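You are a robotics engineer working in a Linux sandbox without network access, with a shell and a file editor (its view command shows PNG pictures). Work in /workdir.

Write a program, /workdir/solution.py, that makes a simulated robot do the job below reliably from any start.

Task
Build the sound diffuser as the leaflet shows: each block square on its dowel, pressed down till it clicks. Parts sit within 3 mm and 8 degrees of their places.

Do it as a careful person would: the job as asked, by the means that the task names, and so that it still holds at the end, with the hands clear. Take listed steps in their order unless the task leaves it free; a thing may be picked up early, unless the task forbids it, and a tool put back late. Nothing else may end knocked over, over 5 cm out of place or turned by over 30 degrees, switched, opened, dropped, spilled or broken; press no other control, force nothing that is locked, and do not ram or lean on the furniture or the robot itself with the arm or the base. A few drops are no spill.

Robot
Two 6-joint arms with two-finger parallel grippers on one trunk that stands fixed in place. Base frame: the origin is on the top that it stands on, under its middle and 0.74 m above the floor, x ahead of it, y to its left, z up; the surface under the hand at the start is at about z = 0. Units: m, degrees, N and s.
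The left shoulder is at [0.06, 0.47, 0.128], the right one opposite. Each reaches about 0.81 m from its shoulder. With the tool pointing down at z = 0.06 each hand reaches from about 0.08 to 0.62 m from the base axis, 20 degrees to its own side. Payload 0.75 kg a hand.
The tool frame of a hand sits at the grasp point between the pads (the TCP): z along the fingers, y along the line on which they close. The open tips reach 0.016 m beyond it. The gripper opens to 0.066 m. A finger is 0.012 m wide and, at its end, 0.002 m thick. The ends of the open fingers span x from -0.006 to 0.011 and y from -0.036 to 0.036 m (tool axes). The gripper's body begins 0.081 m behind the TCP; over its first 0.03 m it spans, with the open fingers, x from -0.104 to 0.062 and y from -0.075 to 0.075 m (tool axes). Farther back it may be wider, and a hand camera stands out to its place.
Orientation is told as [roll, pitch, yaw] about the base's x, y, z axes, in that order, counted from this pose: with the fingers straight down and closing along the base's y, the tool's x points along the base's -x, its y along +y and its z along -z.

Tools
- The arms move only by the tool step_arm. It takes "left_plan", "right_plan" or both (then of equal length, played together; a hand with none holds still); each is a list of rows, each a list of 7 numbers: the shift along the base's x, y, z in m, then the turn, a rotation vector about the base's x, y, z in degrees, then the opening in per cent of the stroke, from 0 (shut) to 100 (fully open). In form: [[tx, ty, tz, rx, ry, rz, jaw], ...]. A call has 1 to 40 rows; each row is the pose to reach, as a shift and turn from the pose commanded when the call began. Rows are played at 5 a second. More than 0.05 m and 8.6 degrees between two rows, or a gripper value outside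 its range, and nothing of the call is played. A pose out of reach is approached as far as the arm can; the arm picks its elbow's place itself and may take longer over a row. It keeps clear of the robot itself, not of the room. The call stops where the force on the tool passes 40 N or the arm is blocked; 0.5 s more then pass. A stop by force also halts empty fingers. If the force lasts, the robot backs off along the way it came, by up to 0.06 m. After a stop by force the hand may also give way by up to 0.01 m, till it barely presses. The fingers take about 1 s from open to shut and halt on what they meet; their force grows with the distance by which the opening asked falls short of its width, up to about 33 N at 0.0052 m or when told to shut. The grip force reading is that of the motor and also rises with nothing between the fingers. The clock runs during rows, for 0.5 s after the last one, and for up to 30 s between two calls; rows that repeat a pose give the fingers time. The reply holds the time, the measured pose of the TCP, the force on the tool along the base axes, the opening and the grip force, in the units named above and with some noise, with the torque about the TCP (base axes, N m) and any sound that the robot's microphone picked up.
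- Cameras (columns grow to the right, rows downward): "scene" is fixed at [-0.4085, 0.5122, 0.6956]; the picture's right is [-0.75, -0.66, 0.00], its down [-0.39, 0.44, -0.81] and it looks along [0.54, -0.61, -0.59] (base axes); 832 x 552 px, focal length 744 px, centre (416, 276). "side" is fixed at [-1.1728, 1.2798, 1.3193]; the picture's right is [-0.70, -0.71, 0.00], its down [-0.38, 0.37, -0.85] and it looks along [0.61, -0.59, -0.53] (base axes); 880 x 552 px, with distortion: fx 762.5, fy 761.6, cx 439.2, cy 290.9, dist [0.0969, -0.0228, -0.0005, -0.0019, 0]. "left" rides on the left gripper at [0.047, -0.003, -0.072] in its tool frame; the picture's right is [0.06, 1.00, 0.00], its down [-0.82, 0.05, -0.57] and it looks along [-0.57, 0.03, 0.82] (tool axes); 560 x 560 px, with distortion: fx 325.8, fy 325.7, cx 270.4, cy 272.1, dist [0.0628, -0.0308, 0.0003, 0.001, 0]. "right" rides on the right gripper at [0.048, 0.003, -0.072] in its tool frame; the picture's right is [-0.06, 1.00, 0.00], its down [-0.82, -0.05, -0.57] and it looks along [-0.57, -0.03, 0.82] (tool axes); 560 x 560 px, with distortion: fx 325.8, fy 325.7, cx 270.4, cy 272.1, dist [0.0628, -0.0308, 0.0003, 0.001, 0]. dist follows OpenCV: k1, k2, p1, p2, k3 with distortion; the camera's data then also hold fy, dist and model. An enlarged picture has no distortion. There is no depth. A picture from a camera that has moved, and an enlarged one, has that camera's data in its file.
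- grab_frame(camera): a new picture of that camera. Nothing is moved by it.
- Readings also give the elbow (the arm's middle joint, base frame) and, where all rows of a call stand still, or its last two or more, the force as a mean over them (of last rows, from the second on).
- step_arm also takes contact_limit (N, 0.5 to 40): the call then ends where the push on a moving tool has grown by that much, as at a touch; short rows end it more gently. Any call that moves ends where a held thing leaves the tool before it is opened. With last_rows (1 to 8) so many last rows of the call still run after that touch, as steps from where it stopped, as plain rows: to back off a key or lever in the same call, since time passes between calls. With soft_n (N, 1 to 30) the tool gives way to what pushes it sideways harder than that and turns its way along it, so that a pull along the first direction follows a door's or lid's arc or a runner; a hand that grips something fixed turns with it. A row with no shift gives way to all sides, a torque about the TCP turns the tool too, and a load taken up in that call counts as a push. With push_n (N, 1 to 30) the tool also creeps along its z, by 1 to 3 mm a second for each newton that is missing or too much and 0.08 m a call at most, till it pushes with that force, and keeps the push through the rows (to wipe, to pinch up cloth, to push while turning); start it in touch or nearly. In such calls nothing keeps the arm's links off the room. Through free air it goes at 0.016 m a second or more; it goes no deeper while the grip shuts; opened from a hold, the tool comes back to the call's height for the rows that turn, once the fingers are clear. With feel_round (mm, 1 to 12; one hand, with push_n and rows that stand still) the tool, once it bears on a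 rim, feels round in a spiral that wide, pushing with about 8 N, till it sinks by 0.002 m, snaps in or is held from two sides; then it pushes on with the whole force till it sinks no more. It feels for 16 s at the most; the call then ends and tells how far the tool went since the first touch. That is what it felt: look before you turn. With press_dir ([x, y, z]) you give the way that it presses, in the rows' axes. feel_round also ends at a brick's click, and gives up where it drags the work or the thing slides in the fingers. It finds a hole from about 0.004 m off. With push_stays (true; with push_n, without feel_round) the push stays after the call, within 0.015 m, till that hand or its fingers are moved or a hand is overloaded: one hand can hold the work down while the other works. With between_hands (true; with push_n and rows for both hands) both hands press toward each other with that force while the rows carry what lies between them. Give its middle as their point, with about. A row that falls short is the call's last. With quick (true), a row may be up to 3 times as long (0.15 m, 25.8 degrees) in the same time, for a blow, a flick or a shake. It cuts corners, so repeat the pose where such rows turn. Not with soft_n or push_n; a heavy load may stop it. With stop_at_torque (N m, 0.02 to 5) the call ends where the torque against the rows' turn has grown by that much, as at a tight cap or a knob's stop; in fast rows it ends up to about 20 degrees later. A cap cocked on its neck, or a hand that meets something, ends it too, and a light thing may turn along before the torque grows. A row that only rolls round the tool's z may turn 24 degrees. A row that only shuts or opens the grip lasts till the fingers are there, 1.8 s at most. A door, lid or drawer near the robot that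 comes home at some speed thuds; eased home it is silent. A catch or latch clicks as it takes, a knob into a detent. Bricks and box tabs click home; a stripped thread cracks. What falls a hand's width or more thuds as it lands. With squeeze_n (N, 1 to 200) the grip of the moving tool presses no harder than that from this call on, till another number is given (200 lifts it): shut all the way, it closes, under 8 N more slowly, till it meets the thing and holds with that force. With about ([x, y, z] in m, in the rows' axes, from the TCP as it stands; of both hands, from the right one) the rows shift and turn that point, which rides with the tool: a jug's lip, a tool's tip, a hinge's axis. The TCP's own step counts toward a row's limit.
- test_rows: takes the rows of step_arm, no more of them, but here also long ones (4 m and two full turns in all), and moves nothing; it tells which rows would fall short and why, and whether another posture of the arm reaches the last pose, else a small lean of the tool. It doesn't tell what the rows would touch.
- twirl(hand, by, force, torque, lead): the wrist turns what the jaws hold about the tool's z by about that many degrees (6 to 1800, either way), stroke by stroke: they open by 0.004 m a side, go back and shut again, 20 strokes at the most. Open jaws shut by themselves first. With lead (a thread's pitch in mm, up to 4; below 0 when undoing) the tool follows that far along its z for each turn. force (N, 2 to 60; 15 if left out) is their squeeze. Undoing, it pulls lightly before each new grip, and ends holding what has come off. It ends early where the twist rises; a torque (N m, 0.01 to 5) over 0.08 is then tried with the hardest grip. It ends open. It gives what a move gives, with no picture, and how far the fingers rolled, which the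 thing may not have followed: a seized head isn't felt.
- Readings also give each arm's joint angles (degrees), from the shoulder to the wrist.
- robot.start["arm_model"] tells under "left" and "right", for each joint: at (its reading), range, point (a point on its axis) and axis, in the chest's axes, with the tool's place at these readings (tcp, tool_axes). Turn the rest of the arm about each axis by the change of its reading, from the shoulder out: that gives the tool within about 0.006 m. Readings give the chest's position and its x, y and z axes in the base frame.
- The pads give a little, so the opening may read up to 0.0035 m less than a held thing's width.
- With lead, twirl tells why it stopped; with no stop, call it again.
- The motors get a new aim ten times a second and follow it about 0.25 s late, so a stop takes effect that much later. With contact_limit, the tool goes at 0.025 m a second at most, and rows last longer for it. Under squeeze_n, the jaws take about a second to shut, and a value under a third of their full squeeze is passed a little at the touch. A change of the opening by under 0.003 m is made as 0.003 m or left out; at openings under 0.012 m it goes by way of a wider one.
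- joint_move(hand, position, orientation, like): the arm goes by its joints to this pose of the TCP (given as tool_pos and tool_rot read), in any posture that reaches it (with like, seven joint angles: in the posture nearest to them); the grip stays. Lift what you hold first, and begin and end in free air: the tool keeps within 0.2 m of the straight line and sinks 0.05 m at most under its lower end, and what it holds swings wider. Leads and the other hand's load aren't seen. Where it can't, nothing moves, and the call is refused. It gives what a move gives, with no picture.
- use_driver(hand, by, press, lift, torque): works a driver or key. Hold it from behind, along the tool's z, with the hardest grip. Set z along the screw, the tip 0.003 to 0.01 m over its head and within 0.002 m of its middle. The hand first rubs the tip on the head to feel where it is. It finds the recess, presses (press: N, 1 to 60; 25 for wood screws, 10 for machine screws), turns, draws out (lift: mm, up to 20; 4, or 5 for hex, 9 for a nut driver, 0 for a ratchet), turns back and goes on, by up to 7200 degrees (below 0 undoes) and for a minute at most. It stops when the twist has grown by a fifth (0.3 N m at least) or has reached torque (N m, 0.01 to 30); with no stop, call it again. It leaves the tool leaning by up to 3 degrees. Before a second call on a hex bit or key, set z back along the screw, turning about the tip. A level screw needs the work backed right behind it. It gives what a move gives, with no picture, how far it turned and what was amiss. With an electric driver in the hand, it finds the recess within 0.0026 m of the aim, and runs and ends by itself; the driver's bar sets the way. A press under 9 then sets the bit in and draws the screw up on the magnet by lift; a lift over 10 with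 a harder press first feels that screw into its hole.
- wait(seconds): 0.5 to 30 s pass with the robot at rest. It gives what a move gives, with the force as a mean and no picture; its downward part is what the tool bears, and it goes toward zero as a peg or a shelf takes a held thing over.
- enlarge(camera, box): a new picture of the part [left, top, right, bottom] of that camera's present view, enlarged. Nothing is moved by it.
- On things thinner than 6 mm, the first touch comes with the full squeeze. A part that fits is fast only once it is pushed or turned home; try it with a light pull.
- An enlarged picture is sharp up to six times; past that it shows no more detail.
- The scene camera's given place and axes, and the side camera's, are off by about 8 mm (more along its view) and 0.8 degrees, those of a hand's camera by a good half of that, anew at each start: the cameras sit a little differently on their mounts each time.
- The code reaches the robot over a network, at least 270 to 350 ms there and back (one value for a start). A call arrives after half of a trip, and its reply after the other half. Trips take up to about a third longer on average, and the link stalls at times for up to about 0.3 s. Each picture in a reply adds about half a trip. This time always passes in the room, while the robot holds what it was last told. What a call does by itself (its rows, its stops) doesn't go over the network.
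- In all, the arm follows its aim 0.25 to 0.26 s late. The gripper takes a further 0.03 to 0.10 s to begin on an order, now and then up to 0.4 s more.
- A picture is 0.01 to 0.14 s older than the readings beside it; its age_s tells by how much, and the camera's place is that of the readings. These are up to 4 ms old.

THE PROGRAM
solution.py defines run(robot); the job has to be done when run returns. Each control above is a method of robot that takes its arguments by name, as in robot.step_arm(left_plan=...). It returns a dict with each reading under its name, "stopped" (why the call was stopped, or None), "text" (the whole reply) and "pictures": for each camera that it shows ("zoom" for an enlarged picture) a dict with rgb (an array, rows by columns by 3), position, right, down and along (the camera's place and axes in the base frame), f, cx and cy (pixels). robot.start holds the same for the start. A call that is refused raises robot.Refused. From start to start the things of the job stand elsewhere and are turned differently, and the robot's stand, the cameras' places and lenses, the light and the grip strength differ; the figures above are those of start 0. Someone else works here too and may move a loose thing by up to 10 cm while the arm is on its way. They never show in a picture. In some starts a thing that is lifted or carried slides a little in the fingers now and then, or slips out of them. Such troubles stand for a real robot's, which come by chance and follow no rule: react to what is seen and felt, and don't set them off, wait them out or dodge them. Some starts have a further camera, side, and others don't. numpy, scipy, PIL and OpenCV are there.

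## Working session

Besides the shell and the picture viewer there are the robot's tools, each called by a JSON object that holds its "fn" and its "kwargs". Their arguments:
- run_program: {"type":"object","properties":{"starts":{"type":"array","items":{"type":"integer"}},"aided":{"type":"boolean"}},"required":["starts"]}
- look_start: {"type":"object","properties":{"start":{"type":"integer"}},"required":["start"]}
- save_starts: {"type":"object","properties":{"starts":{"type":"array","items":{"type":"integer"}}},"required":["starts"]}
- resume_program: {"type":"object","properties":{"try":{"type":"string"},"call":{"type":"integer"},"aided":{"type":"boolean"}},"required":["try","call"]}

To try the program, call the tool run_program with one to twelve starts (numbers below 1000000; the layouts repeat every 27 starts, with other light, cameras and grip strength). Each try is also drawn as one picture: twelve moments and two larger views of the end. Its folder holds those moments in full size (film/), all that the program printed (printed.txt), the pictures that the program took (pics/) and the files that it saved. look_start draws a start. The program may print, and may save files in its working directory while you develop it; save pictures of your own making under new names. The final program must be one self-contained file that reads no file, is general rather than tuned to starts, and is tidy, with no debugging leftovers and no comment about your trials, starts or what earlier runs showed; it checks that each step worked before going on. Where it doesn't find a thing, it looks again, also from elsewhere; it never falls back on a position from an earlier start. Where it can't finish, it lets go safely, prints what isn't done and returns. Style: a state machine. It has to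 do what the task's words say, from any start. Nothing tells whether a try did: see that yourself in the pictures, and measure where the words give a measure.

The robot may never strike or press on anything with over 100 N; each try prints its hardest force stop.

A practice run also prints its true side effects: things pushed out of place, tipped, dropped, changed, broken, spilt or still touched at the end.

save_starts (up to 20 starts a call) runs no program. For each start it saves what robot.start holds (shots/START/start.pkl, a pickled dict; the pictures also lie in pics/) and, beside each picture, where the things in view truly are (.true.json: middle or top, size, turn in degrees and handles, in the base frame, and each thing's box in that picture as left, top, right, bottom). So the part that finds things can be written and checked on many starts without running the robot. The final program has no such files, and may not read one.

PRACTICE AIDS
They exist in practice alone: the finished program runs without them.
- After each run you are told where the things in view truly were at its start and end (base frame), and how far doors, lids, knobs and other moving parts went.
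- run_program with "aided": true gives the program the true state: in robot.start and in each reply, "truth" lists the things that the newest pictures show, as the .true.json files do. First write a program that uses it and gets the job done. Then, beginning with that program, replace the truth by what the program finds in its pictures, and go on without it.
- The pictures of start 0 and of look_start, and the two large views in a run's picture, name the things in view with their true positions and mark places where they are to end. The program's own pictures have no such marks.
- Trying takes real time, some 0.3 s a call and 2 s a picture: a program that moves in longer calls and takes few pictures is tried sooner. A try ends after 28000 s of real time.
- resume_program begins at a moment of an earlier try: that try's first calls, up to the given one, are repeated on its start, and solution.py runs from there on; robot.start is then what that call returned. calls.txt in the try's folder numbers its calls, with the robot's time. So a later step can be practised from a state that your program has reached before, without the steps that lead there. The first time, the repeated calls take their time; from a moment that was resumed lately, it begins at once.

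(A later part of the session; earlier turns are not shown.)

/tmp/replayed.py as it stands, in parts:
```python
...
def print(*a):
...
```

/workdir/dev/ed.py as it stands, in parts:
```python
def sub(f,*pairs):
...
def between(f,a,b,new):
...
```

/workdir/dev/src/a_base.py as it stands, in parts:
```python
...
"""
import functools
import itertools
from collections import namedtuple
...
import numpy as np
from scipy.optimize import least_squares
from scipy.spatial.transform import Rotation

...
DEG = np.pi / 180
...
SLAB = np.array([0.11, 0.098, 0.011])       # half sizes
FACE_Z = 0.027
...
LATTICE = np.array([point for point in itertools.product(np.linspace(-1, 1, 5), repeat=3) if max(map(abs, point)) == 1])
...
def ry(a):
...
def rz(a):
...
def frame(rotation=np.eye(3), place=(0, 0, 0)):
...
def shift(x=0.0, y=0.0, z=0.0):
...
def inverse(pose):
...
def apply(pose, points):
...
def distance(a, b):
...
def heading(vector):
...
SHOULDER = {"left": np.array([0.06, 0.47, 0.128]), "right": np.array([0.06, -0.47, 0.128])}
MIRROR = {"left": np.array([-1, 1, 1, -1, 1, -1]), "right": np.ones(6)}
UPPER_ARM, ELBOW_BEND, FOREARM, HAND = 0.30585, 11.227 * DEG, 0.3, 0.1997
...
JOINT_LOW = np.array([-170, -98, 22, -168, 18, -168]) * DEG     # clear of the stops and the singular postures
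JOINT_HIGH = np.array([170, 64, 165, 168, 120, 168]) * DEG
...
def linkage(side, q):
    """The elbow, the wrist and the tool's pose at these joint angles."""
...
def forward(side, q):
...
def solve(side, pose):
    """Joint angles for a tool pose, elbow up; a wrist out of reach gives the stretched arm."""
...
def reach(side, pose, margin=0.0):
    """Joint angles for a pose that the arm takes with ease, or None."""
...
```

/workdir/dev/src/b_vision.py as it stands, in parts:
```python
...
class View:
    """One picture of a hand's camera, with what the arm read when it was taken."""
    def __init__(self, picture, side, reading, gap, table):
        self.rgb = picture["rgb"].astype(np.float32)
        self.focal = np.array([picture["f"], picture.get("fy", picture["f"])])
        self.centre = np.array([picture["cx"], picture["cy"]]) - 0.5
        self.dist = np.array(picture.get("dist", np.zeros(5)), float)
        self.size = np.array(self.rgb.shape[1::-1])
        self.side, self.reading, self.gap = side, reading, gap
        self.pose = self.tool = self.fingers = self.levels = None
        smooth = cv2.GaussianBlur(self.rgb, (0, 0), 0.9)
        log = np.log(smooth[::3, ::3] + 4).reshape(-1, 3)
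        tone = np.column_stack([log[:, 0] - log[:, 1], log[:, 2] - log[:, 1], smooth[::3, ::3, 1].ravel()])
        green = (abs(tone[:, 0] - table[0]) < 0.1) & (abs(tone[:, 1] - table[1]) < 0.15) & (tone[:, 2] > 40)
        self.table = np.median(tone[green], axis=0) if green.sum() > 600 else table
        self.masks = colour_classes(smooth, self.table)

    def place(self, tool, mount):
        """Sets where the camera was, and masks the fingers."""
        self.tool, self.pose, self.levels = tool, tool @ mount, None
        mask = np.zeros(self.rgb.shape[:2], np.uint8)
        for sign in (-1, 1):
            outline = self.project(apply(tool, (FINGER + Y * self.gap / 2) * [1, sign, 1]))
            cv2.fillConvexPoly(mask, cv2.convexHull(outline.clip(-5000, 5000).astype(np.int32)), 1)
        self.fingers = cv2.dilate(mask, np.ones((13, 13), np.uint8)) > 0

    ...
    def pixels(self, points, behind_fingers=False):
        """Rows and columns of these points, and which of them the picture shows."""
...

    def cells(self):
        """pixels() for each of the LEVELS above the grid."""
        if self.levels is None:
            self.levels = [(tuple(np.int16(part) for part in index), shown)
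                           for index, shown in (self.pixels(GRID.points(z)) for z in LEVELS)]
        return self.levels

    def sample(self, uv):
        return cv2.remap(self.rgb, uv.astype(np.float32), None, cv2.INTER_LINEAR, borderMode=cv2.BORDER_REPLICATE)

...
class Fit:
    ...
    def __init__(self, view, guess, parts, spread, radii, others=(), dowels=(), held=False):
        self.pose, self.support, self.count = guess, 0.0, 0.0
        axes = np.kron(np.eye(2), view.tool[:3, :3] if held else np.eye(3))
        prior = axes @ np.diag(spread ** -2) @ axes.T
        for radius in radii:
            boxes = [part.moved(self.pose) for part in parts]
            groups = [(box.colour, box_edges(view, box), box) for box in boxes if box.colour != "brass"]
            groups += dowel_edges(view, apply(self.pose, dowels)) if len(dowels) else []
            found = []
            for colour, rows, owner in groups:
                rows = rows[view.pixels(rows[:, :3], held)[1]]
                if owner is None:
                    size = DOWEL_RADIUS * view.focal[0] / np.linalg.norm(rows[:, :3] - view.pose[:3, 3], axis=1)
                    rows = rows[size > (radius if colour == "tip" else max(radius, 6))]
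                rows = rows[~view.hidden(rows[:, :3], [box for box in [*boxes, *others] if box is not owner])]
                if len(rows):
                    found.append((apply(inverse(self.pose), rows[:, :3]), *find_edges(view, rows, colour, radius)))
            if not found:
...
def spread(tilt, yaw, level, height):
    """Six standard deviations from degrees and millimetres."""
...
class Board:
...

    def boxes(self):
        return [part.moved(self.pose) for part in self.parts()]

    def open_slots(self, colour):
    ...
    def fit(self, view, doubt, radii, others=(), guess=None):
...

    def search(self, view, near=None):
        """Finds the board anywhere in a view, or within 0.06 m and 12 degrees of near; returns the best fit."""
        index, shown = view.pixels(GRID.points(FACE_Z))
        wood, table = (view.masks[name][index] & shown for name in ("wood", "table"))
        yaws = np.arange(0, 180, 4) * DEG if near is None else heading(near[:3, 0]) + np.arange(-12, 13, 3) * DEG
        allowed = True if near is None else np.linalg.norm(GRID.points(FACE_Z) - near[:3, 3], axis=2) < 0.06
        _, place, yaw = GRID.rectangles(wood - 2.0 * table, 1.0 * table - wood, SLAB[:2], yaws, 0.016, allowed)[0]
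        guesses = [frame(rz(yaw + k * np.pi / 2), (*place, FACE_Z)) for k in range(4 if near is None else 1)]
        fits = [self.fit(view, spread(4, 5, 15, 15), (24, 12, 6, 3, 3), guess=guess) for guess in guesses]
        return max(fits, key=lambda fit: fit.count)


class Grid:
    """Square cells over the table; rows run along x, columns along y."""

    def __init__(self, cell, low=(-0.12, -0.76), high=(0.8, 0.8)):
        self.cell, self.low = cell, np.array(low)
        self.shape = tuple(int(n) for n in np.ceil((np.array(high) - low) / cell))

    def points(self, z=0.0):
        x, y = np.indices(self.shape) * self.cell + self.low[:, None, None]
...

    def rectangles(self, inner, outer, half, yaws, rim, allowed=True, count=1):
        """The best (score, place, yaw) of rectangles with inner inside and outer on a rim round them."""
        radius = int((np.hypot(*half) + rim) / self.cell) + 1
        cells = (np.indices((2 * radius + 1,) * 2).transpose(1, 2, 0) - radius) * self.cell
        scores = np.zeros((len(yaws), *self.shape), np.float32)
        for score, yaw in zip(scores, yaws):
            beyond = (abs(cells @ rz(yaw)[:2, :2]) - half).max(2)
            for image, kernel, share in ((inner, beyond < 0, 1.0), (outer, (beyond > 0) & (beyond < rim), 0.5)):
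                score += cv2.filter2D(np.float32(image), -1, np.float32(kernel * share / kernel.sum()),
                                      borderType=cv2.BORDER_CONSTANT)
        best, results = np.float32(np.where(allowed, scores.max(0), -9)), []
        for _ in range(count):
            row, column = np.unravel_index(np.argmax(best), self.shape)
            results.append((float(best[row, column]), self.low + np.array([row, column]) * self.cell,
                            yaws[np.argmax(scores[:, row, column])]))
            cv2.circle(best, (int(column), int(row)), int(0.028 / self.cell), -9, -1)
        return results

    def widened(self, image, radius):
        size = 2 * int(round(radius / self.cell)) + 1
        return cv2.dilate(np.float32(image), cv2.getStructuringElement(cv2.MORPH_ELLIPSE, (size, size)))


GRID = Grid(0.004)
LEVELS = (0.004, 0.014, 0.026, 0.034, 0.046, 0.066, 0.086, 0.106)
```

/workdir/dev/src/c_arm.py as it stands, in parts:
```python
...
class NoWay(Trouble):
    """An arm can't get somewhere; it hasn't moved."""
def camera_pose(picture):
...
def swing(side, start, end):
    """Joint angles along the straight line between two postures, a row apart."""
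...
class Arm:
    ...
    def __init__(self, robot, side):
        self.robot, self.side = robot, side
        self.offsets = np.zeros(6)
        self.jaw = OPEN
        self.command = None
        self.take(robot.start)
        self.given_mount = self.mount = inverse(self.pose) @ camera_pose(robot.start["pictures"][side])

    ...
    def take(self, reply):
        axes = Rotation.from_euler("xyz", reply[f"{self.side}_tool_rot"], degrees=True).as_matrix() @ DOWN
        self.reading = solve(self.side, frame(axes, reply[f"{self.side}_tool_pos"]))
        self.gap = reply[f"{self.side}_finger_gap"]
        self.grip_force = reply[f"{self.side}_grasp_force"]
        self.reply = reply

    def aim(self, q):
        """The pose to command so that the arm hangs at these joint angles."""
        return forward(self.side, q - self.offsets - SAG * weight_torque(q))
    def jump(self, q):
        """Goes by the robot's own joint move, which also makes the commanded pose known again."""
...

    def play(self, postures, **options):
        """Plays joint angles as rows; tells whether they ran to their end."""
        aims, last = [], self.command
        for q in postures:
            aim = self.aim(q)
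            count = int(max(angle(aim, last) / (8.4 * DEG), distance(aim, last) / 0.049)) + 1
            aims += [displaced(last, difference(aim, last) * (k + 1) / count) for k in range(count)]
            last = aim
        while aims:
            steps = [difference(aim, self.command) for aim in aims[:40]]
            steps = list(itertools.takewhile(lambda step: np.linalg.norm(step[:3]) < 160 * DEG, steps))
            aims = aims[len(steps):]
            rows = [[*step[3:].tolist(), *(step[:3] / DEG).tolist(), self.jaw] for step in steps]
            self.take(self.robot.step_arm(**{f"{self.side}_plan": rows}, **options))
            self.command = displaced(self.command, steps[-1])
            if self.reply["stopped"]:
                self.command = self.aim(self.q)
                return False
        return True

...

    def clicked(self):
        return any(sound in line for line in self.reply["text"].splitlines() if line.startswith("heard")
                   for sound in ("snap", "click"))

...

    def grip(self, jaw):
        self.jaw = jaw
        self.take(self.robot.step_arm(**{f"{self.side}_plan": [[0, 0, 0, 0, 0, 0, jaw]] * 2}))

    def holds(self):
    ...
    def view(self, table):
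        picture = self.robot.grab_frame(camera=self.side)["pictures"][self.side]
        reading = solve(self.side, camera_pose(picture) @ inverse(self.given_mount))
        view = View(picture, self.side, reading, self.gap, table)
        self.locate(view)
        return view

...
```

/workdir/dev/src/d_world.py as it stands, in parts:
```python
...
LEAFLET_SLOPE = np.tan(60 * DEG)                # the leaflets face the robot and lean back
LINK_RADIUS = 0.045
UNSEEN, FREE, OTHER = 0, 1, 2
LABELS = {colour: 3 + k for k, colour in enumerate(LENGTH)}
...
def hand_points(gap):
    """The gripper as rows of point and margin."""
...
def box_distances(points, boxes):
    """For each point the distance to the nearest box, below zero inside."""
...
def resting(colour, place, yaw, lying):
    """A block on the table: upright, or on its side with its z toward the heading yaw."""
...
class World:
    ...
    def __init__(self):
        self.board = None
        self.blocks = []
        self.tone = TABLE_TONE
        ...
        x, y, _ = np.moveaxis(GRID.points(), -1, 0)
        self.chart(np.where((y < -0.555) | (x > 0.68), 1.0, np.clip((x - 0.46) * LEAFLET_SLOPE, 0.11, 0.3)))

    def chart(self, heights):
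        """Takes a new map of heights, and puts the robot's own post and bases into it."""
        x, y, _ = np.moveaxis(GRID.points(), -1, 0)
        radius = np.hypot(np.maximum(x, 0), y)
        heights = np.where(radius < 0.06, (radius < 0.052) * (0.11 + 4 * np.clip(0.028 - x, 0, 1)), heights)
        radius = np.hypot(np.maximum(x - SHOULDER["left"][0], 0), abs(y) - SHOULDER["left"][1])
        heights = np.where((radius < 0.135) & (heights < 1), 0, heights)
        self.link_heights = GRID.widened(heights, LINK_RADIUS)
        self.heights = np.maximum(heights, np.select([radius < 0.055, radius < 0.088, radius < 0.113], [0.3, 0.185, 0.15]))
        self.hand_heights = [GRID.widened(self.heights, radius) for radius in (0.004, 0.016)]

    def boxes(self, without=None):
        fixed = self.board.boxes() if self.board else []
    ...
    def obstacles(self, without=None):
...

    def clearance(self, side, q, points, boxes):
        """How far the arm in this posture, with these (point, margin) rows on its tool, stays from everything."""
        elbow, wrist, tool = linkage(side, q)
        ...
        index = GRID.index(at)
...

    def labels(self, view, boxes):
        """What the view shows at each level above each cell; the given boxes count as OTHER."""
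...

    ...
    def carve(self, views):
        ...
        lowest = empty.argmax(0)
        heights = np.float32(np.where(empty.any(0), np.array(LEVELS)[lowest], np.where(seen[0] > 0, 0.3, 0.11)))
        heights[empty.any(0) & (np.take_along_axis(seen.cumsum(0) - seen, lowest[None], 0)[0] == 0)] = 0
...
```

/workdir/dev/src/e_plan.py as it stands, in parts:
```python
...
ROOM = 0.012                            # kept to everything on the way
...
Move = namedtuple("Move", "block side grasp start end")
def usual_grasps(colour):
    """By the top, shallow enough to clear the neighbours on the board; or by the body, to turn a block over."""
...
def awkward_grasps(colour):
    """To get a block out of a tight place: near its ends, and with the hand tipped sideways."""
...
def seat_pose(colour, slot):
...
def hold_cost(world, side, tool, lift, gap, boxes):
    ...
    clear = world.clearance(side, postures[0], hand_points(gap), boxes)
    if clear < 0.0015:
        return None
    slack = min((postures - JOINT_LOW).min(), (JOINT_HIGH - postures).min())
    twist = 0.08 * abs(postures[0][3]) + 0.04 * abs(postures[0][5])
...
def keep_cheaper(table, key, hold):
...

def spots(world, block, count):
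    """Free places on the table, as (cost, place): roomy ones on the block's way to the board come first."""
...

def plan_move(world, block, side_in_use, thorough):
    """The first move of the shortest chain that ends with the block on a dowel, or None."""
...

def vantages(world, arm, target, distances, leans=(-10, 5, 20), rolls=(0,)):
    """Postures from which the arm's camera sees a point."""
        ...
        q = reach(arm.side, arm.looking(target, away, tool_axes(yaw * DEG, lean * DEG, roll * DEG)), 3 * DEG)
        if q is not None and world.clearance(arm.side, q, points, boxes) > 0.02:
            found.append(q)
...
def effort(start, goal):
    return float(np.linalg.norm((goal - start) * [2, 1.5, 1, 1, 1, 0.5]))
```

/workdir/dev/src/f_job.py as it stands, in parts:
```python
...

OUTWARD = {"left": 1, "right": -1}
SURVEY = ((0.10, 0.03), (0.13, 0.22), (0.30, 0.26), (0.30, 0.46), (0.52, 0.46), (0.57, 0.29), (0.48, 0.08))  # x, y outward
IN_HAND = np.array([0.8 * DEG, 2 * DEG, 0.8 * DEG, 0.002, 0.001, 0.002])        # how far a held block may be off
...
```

View /workdir/m.png

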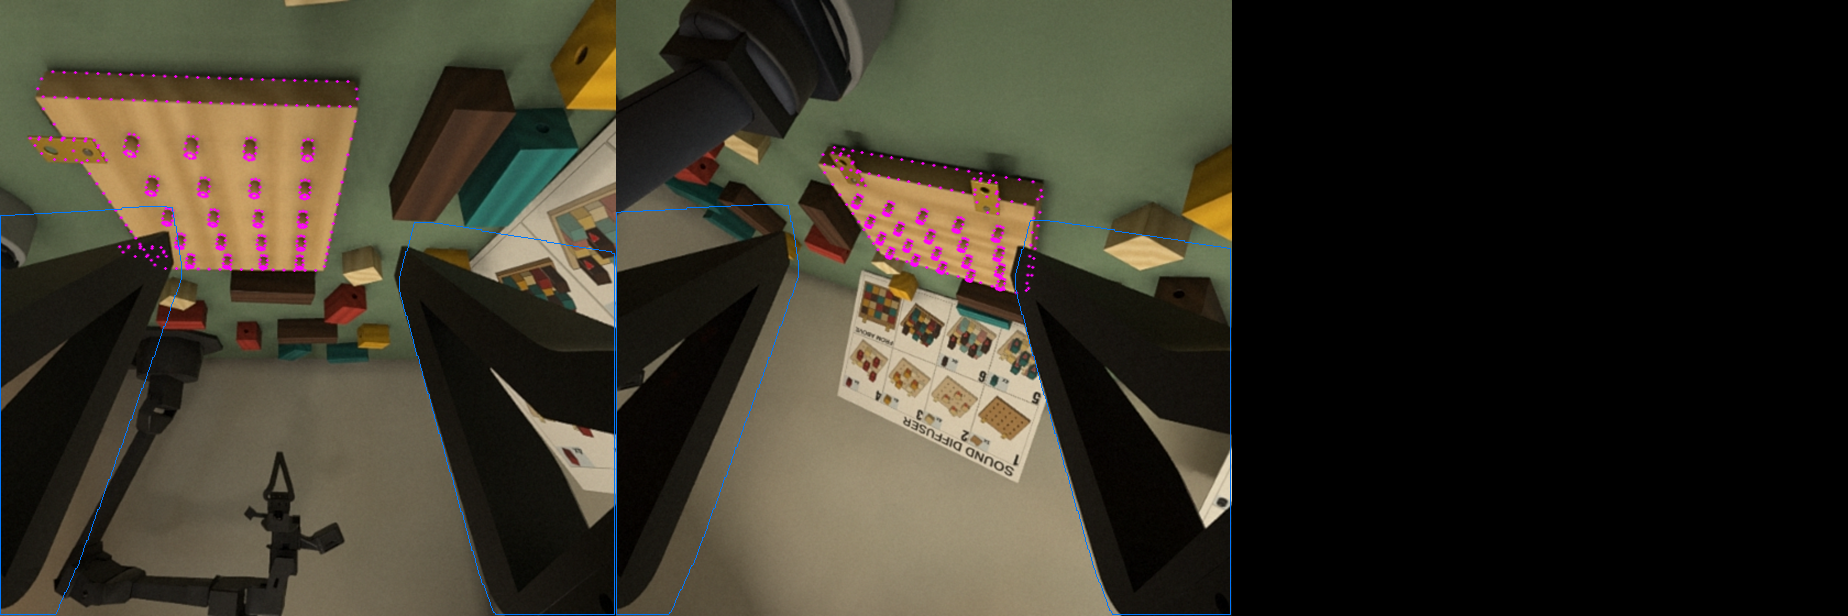

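```bash
cd /workdir/dev; cp -r src src_v1; cat > ed1.py <<'E'
from ed import *
sub('a_base.py','from scipy.optimize import least_squares\n','from scipy.ndimage import distance_transform_edt, map_coordinates\nfrom scipy.optimize import least_squares\nfrom scipy.sparse.csgraph import dijkstra\n')
sub('b_vision.py','self.rgb = picture["rgb"].astype(np.float32)','self.rgb = np.array(picture["rgb"], np.uint8)',
 'self.pose = self.tool = self.fingers = self.levels = None','self.pose = self.tool = self.fingers = None',
 'cv2.GaussianBlur(self.rgb, (0, 0), 0.9)','cv2.GaussianBlur(np.float32(self.rgb), (0, 0), 0.9)',
 'self.tool, self.pose, self.levels = tool, tool @ mount, None','self.tool, self.pose = tool, tool @ mount',
 'return cv2.remap(self.rgb, uv.astype(np.float32), None, cv2.INTER_LINEAR, borderMode=cv2.BORDER_REPLICATE)',
 'return np.float32(cv2.remap(self.rgb, np.float32(uv), None, cv2.INTER_LINEAR, borderMode=cv2.BORDER_REPLICATE))',
 'def rectangles(self, inner, outer, half, yaws, rim, allowed=True, count=1):','def rectangles(self, inner, outer, half, yaws, rim, count):',
 'best, results = np.float32(np.where(allowed, scores.max(0), -9)), []','best, results = scores.max(0), []')
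between('b_vision.py','    def cells(self):','    def sample(','''    def cells(self):
        """pixels() for each of the LEVELS above the grid."""
        return (self.pixels(GRID.points(z)) for z in LEVELS)

''')
between('b_vision.py','    def search(self, view, near=None):','class Grid','''    def search(self, view, radius, turn, others=()):
        """The best fit within this radius and this turn of the board's last pose."""
        face = LATTICE[LATTICE[:, 2] == 1] * [1, 1, 0]
        rim = face[abs(face).max(1) == 1]
        marks = [("wood", "table", face * (SLAB - 0.006)), ("table", "wood", rim * (SLAB + 0.016))]
        marks += [(block.colour, "table", apply(block.pose, face[[6, 8, 16, 18]] * block.half + Z * block.half[2]))
                  for block in self.seated.values()]
        steps = np.arange(-radius, radius + 0.001, 0.01)
        places = np.array([(*(self.pose[:2, 3] + step), FACE_Z) for step in itertools.product(steps, steps)])
        best = []
        for yaw in heading(self.pose[:3, 0]) + np.arange(-turn, turn + DEG, 5 * DEG):
            score = 0
            for colour, foil, points in marks:
                index, shown = view.pixels(places[:, None] + points @ rz(yaw).T)
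                score = score + ((view.masks[colour][index] - 1.5 * view.masks[foil][index]) * shown).sum(1)
            best.append((score.max(), frame(rz(yaw), places[score.argmax()])))
        guesses = [guess for _, guess in sorted(best, key=lambda pair: -pair[0])[:4]]
        if turn > np.pi / 4:
            guesses = [guess @ frame(rz(k * np.pi / 2)) for guess in guesses[:2] for k in range(4)]
        fits = [self.fit(view, spread(4, 5, 15, 15), (24, 12, 6, 3, 3), others, guess) for guess in guesses]
        return max(fits, key=lambda fit: fit.count)


''')
between('b_vision.py','\n    def widened(self','\n\nGRID = ','')
sub('c_arm.py','''        self.command = None
        self.take(robot.start)
        self.given_mount''','''        self.clicked = False
        self.take(robot.start)
        self.command = self.aim(self.q)
        self.given_mount''',
'''        self.reply = reply
''','''        self.reply = reply
        self.clicked |= any(line.startswith("heard") and ("snap" in line or "click" in line)
                            for line in reply.get("text", "").splitlines())
''',
'''        picture = self.robot.grab_frame(camera=self.side)["pictures"][self.side]
        reading = solve(self.side, camera_pose(picture) @ inverse(self.given_mount))
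        view = View(picture, self.side, reading, self.gap, table)
''','''        picture = self.robot.grab_frame(camera=self.side)["pictures"][self.side]
        view = View(picture, self.side, self.reading, self.gap, table)
''')
between('c_arm.py','    def clicked(self):','    def grip(','')
sub('c_arm.py','''    def play(self, postures''','''    def resync(self):
        """Makes the commanded pose known again, where the robot's joint move allows that."""
        with contextlib.suppress(self.robot.Refused):
            self.jump(self.q)

    def play(self, postures''')
sub('a_base.py','import functools\n','import contextlib\nimport functools\n')

sub('d_world.py','LINK_RADIUS = 0.045\n','LINK_RADII = (0.025, 0.025, 0.03, 0.035)        # end of the upper arm, elbow, forearm, wrist\nCLUTTER = 0.11                                  # the height of whatever can\'t be seen past\nVOXEL = 2 * GRID.cell\n',
 'np.clip((x - 0.46) * LEAFLET_SLOPE, 0.11, 0.3)','np.clip((x - 0.46) * LEAFLET_SLOPE, CLUTTER, 0.3)',
 'np.where(seen[0] > 0, 0.3, 0.11)','CLUTTER')
between('d_world.py','    def chart(self, heights):','    def boxes(','''    def chart(self, heights):
        """Takes a new map of heights, adds the robot's own post and bases, and measures the space round it all."""
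        x, y, _ = np.moveaxis(GRID.points(), -1, 0)
        radius = np.hypot(np.maximum(x, 0), y)
        heights = np.where(radius < 0.06, (radius < 0.05) * (0.11 + 4 * np.clip(0.026 - x, 0, 1)), heights)
        radius = np.hypot(np.maximum(x - SHOULDER["left"][0], 0), abs(y) - SHOULDER["left"][1])
        bases = np.select([radius < 0.052, radius < 0.085, radius < 0.11], [0.3, 0.18, 0.145])
        self.heights = np.float32(np.where((radius < 0.135) & (heights < 1), bases, heights))
        solid = cv2.dilate(self.heights, np.ones((2, 2)), anchor=(0, 0))[::2, ::2, None] > np.arange(0.001, 0.5, VOXEL)
        self.space = np.float32(np.where(solid, 0.5 - distance_transform_edt(solid), distance_transform_edt(~solid) - 0.5) * VOXEL)

''')
between('d_world.py','    def clearance(self','    def labels(','''    def room(self, points, boxes):
        """For each point the distance to the nearest of the mapped things and these boxes, below zero inside."""
        index = (points - [*(GRID.low + GRID.cell / 2), VOXEL / 2]) / VOXEL
        room = map_coordinates(self.space, index.T, order=1, mode="nearest")
        return np.minimum(room, box_distances(points, boxes)) if boxes else room

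    def has_room(self, block, boxes):
        return self.room(apply(block.pose, LATTICE * block.half), boxes).min() > 0.008

    def clearances(self, side, q, points, boxes):
        """How far the arm's links in this posture, and these (point, margin) rows on its tool, stay from everything."""
        elbow, wrist, tool = linkage(side, q)
        crook = SHOULDER[side] + rz(q[0]) @ ry(q[1])[:, 2] * 0.3
        at = np.vstack([crook, elbow, (elbow + wrist) / 2, wrist, apply(tool, points[:, :3])])
        room = self.room(at, [box for box in boxes if distance(box.pose, tool) < 0.3])
        return np.minimum(room, at[:, 2]) - np.append(LINK_RADII, points[:, 3])

    def clearance(self, side, q, points, boxes):
        return float(self.clearances(side, q, points, boxes).min())

''')

sub('e_plan.py','''    if clear < 0.0015:
        return None
''','''    if clear < 0.0015 or world.clearance(side, postures[1], hand_points(gap), []) < 0.0015:
        return None
''')
between('e_plan.py','def plan_move(','def vantages(','''def rests(world, block, count, lying_too, clear_of=None):
    """Poses in which a block can be left on the table, as (cost, pose)."""
    postures = [(yaw, False) for yaw in (0, 30, 60)] + [(yaw, True) for yaw in range(0, 360, 60) if lying_too]
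    rested = [(cost, resting(block.colour, place, yaw * DEG, lying))
              for cost, place in spots(world, block, count, clear_of) for yaw, lying in postures]
    boxes = world.boxes(block)
    return [(cost, other.pose) for cost, other in rested if world.has_room(other, boxes)]


def plan_move(world, block, side_in_use, thorough, clear_of=None):
    """The first move of the shortest chain that ends with the block on a dowel, or well clear of another; or None."""
    colour, board, boxes = block.colour, world.board, world.obstacles(block)
    grasps, onward, stops = usual_grasps(colour), {}, None
    starts = holds(world, colour, block.pose, grasps, boxes)
    if thorough:
        awkward = holds(world, colour, block.pose, awkward_grasps(colour), boxes)
        starts.update(sorted(awkward.items(), key=lambda item: item[1].cost)[:4])
        grasps += [key for key in starts if key not in grasps]
    if not starts:
        return None
    if clear_of is None:
        goals = [(board.pose @ seat_pose(colour, slot), slot) for slot in board.open_slots(colour)]
    else:
        goals = [(pose, None) for _, pose in rests(world, block, 6, True, clear_of)]
    for pose, slot in goals:
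        for key, hold in holds(world, colour, pose, grasps, boxes, slot).items():
            keep_cheaper(onward, key, hold)
    for _ in range(5 if thorough else 2):
        choices = [(starts[key].cost + onward[key].cost + 0.15 * (key[0] != side_in_use), key) for key in starts if key in onward]
        if choices:
            key = min(choices)[1]
            return Move(block, *key, starts[key], onward[key])
        if stops is None:
            stops = [(cost, holds(world, colour, pose, grasps, boxes))
                     for cost, pose in rests(world, block, 20 if thorough else 7, thorough)]
        before = dict(onward)
        for cost, ways in stops:
            rest = min([ways[key].cost + before[key].cost for key in ways if key in before], default=None)
            for key, hold in ways.items() if rest is not None else ():
                keep_cheaper(onward, key, hold._replace(cost=2 + cost + rest + hold.cost))
    return None


def waypoints(side, start, goal):
    """Postures to go by: above and behind either end, and with the arm tucked in, where the wrist can turn."""
    found = []
    for q in (start, goal):
        pose, inward = forward(side, q), rz(q[0]) @ -X
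        found += [reach(side, shift(*(inward * drawn + Z * rise)) @ pose)
                  for rise in (0.03, 0.06, 0.1, 0.15, 0.21) for drawn in (0, 0.04, 0.1, -0.04)]
        found += [reach(side, shift(z=rise) @ pose @ shift(z=-0.07)) for rise in (0.01, 0.06)]
        found += [np.array([turn, *np.multiply(tuck, DEG), q[5]])
                  for turn in (q[0], 0.75 * q[0], (start[0] + goal[0]) / 2, -30 * DEG * OUTWARD[side])
                  for tuck in ((-15, 105, 0, 85), (-3, 85, 0, 70))]
        found += list(np.clip(q + np.random.default_rng(0).normal((0, -10, -10, 0, 0, 0), 14, (16, 6)) * DEG, JOINT_LOW, JOINT_HIGH))
    return [q for q in found if q is not None]


def find_way(world, side, start, goal, points, boxes):
    """The shortest path by waypoints that keeps clear of everything; it may be as tight as its ends near them."""
    ends = []
    for q in (start, goal):
        clear = world.clearances(side, q, points, boxes)
        ends.append((forward(side, q), np.minimum(clear, max(clear.min(), 0.002)) - 0.002))

    def free(q):
        tool = forward(side, q)
        needed = np.minimum(*(least + 0.1 * distance(tool, end) for end, least in ends))
        return (world.clearances(side, q, points, boxes) > np.minimum(needed, ROOM)).all()

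    @functools.lru_cache(maxsize=None)
    def free_leg(a, b):
        count = 2 * len(swing(side, nodes[a], nodes[b]))
        coarse_first = sorted(range(1, count), key=lambda k: -(k & -k))
        return all(free(nodes[a] + (nodes[b] - nodes[a]) * k / count) for k in coarse_first)

    nodes = [start, goal]
    if not free_leg(0, 1):
        nodes += [q for q in waypoints(side, start, goal) if free(q)]
    costs = np.array([[effort(a, b) + 0.1 for b in nodes] for a in nodes])
    while True:
        lengths, before = dijkstra(costs, indices=1, return_predecessors=True)
        if np.isinf(lengths[0]):
            raise NoWay(f"no free way for the {side} arm")
        legs = [(0, before[0])]
        while legs[-1][1] != 1:
            legs.append((legs[-1][1], before[legs[-1][1]]))
        blocked = next((leg for leg in legs if not free_leg(*leg)), None)
        if blocked is None:
            return [q for a, b in legs for q in [*swing(side, nodes[a], nodes[b]), nodes[b]]]
        costs[blocked] = costs[blocked[::-1]] = np.inf


''')
sub('e_plan.py','def spots(world, block, count):','def spots(world, block, count, clear_of=None):',
'''    found = []
    while len(found) < count and''','''    if clear_of is not None:
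        cost[np.linalg.norm(places[..., :2] - clear_of.pose[:2, 3], axis=2) < 0.18] = 99
    found = []
    while len(found) < count and''',
'world.clearance(arm.side, q, points, boxes) > 0.02:','world.clearance(arm.side, q, points, boxes) > 0.025:',
'''    return float(np.linalg.norm((goal - start) * [2, 1.5, 1, 1, 1, 0.5]))''','''    return float(np.linalg.norm((goal - start) * [2, 1.5, 1, 1, 1, 0.5]))''')
sub('f_job.py','OUTWARD = {"left": 1, "right": -1}\n','')
sub('a_base.py','MIRROR = {','OUTWARD = {"left": 1, "right": -1}\nMIRROR = {')
E
python3 ed1.py; cat > t17.py <<'E'
from nw import *
for r in ('019_start0','019_start2','019_start14','019_start7'):
  T=[];L=[];fail=[];seen=None
  for n,w,s,a,b,P,boxes,ok in ways(r):
    if w is not seen:
        seen=w;h=w.heights.copy();x,y,_=np.moveaxis(GRID.points(),-1,0);h[(abs(h-.3)<1e-3)]=.11;w.chart(h)
    t=time.time()
    try: p=find_way(w,s,a,b,P,boxes);L.append((len(p),ok or np.nan))
    except NoWay: fail.append((n,round(w.clearance(s,a,P,boxes)*1e3),round(w.clearance(s,b,P,boxes)*1e3),round(time.time()-t,1)))
    T.append(time.time()-t)
  print(r,len(T),'time',np.percentile(T,[50,90,100]),round(sum(T)),'rows',np.nanmean(L,0),np.max(L,0),'fail',fail)
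E
python3 t17.py
```

```text
019_start0 200 time [0.01 0.09 0.33] 7 rows [14.87 14.51] [52. nan] fail []
019_start2 144 time [0.01 0.07 0.13] 3 rows [12.92 13.4 ] [52. nan] fail []
019_start14 215 time [0.02 0.12 0.57] 10 rows [15.49 15.79] [49. nan] fail [(1127, 1, 25, 0.2)]
019_start7 202 time [0.01 0.1  0.22] 8 rows [14.15 14.85] [40. nan] fail []
```

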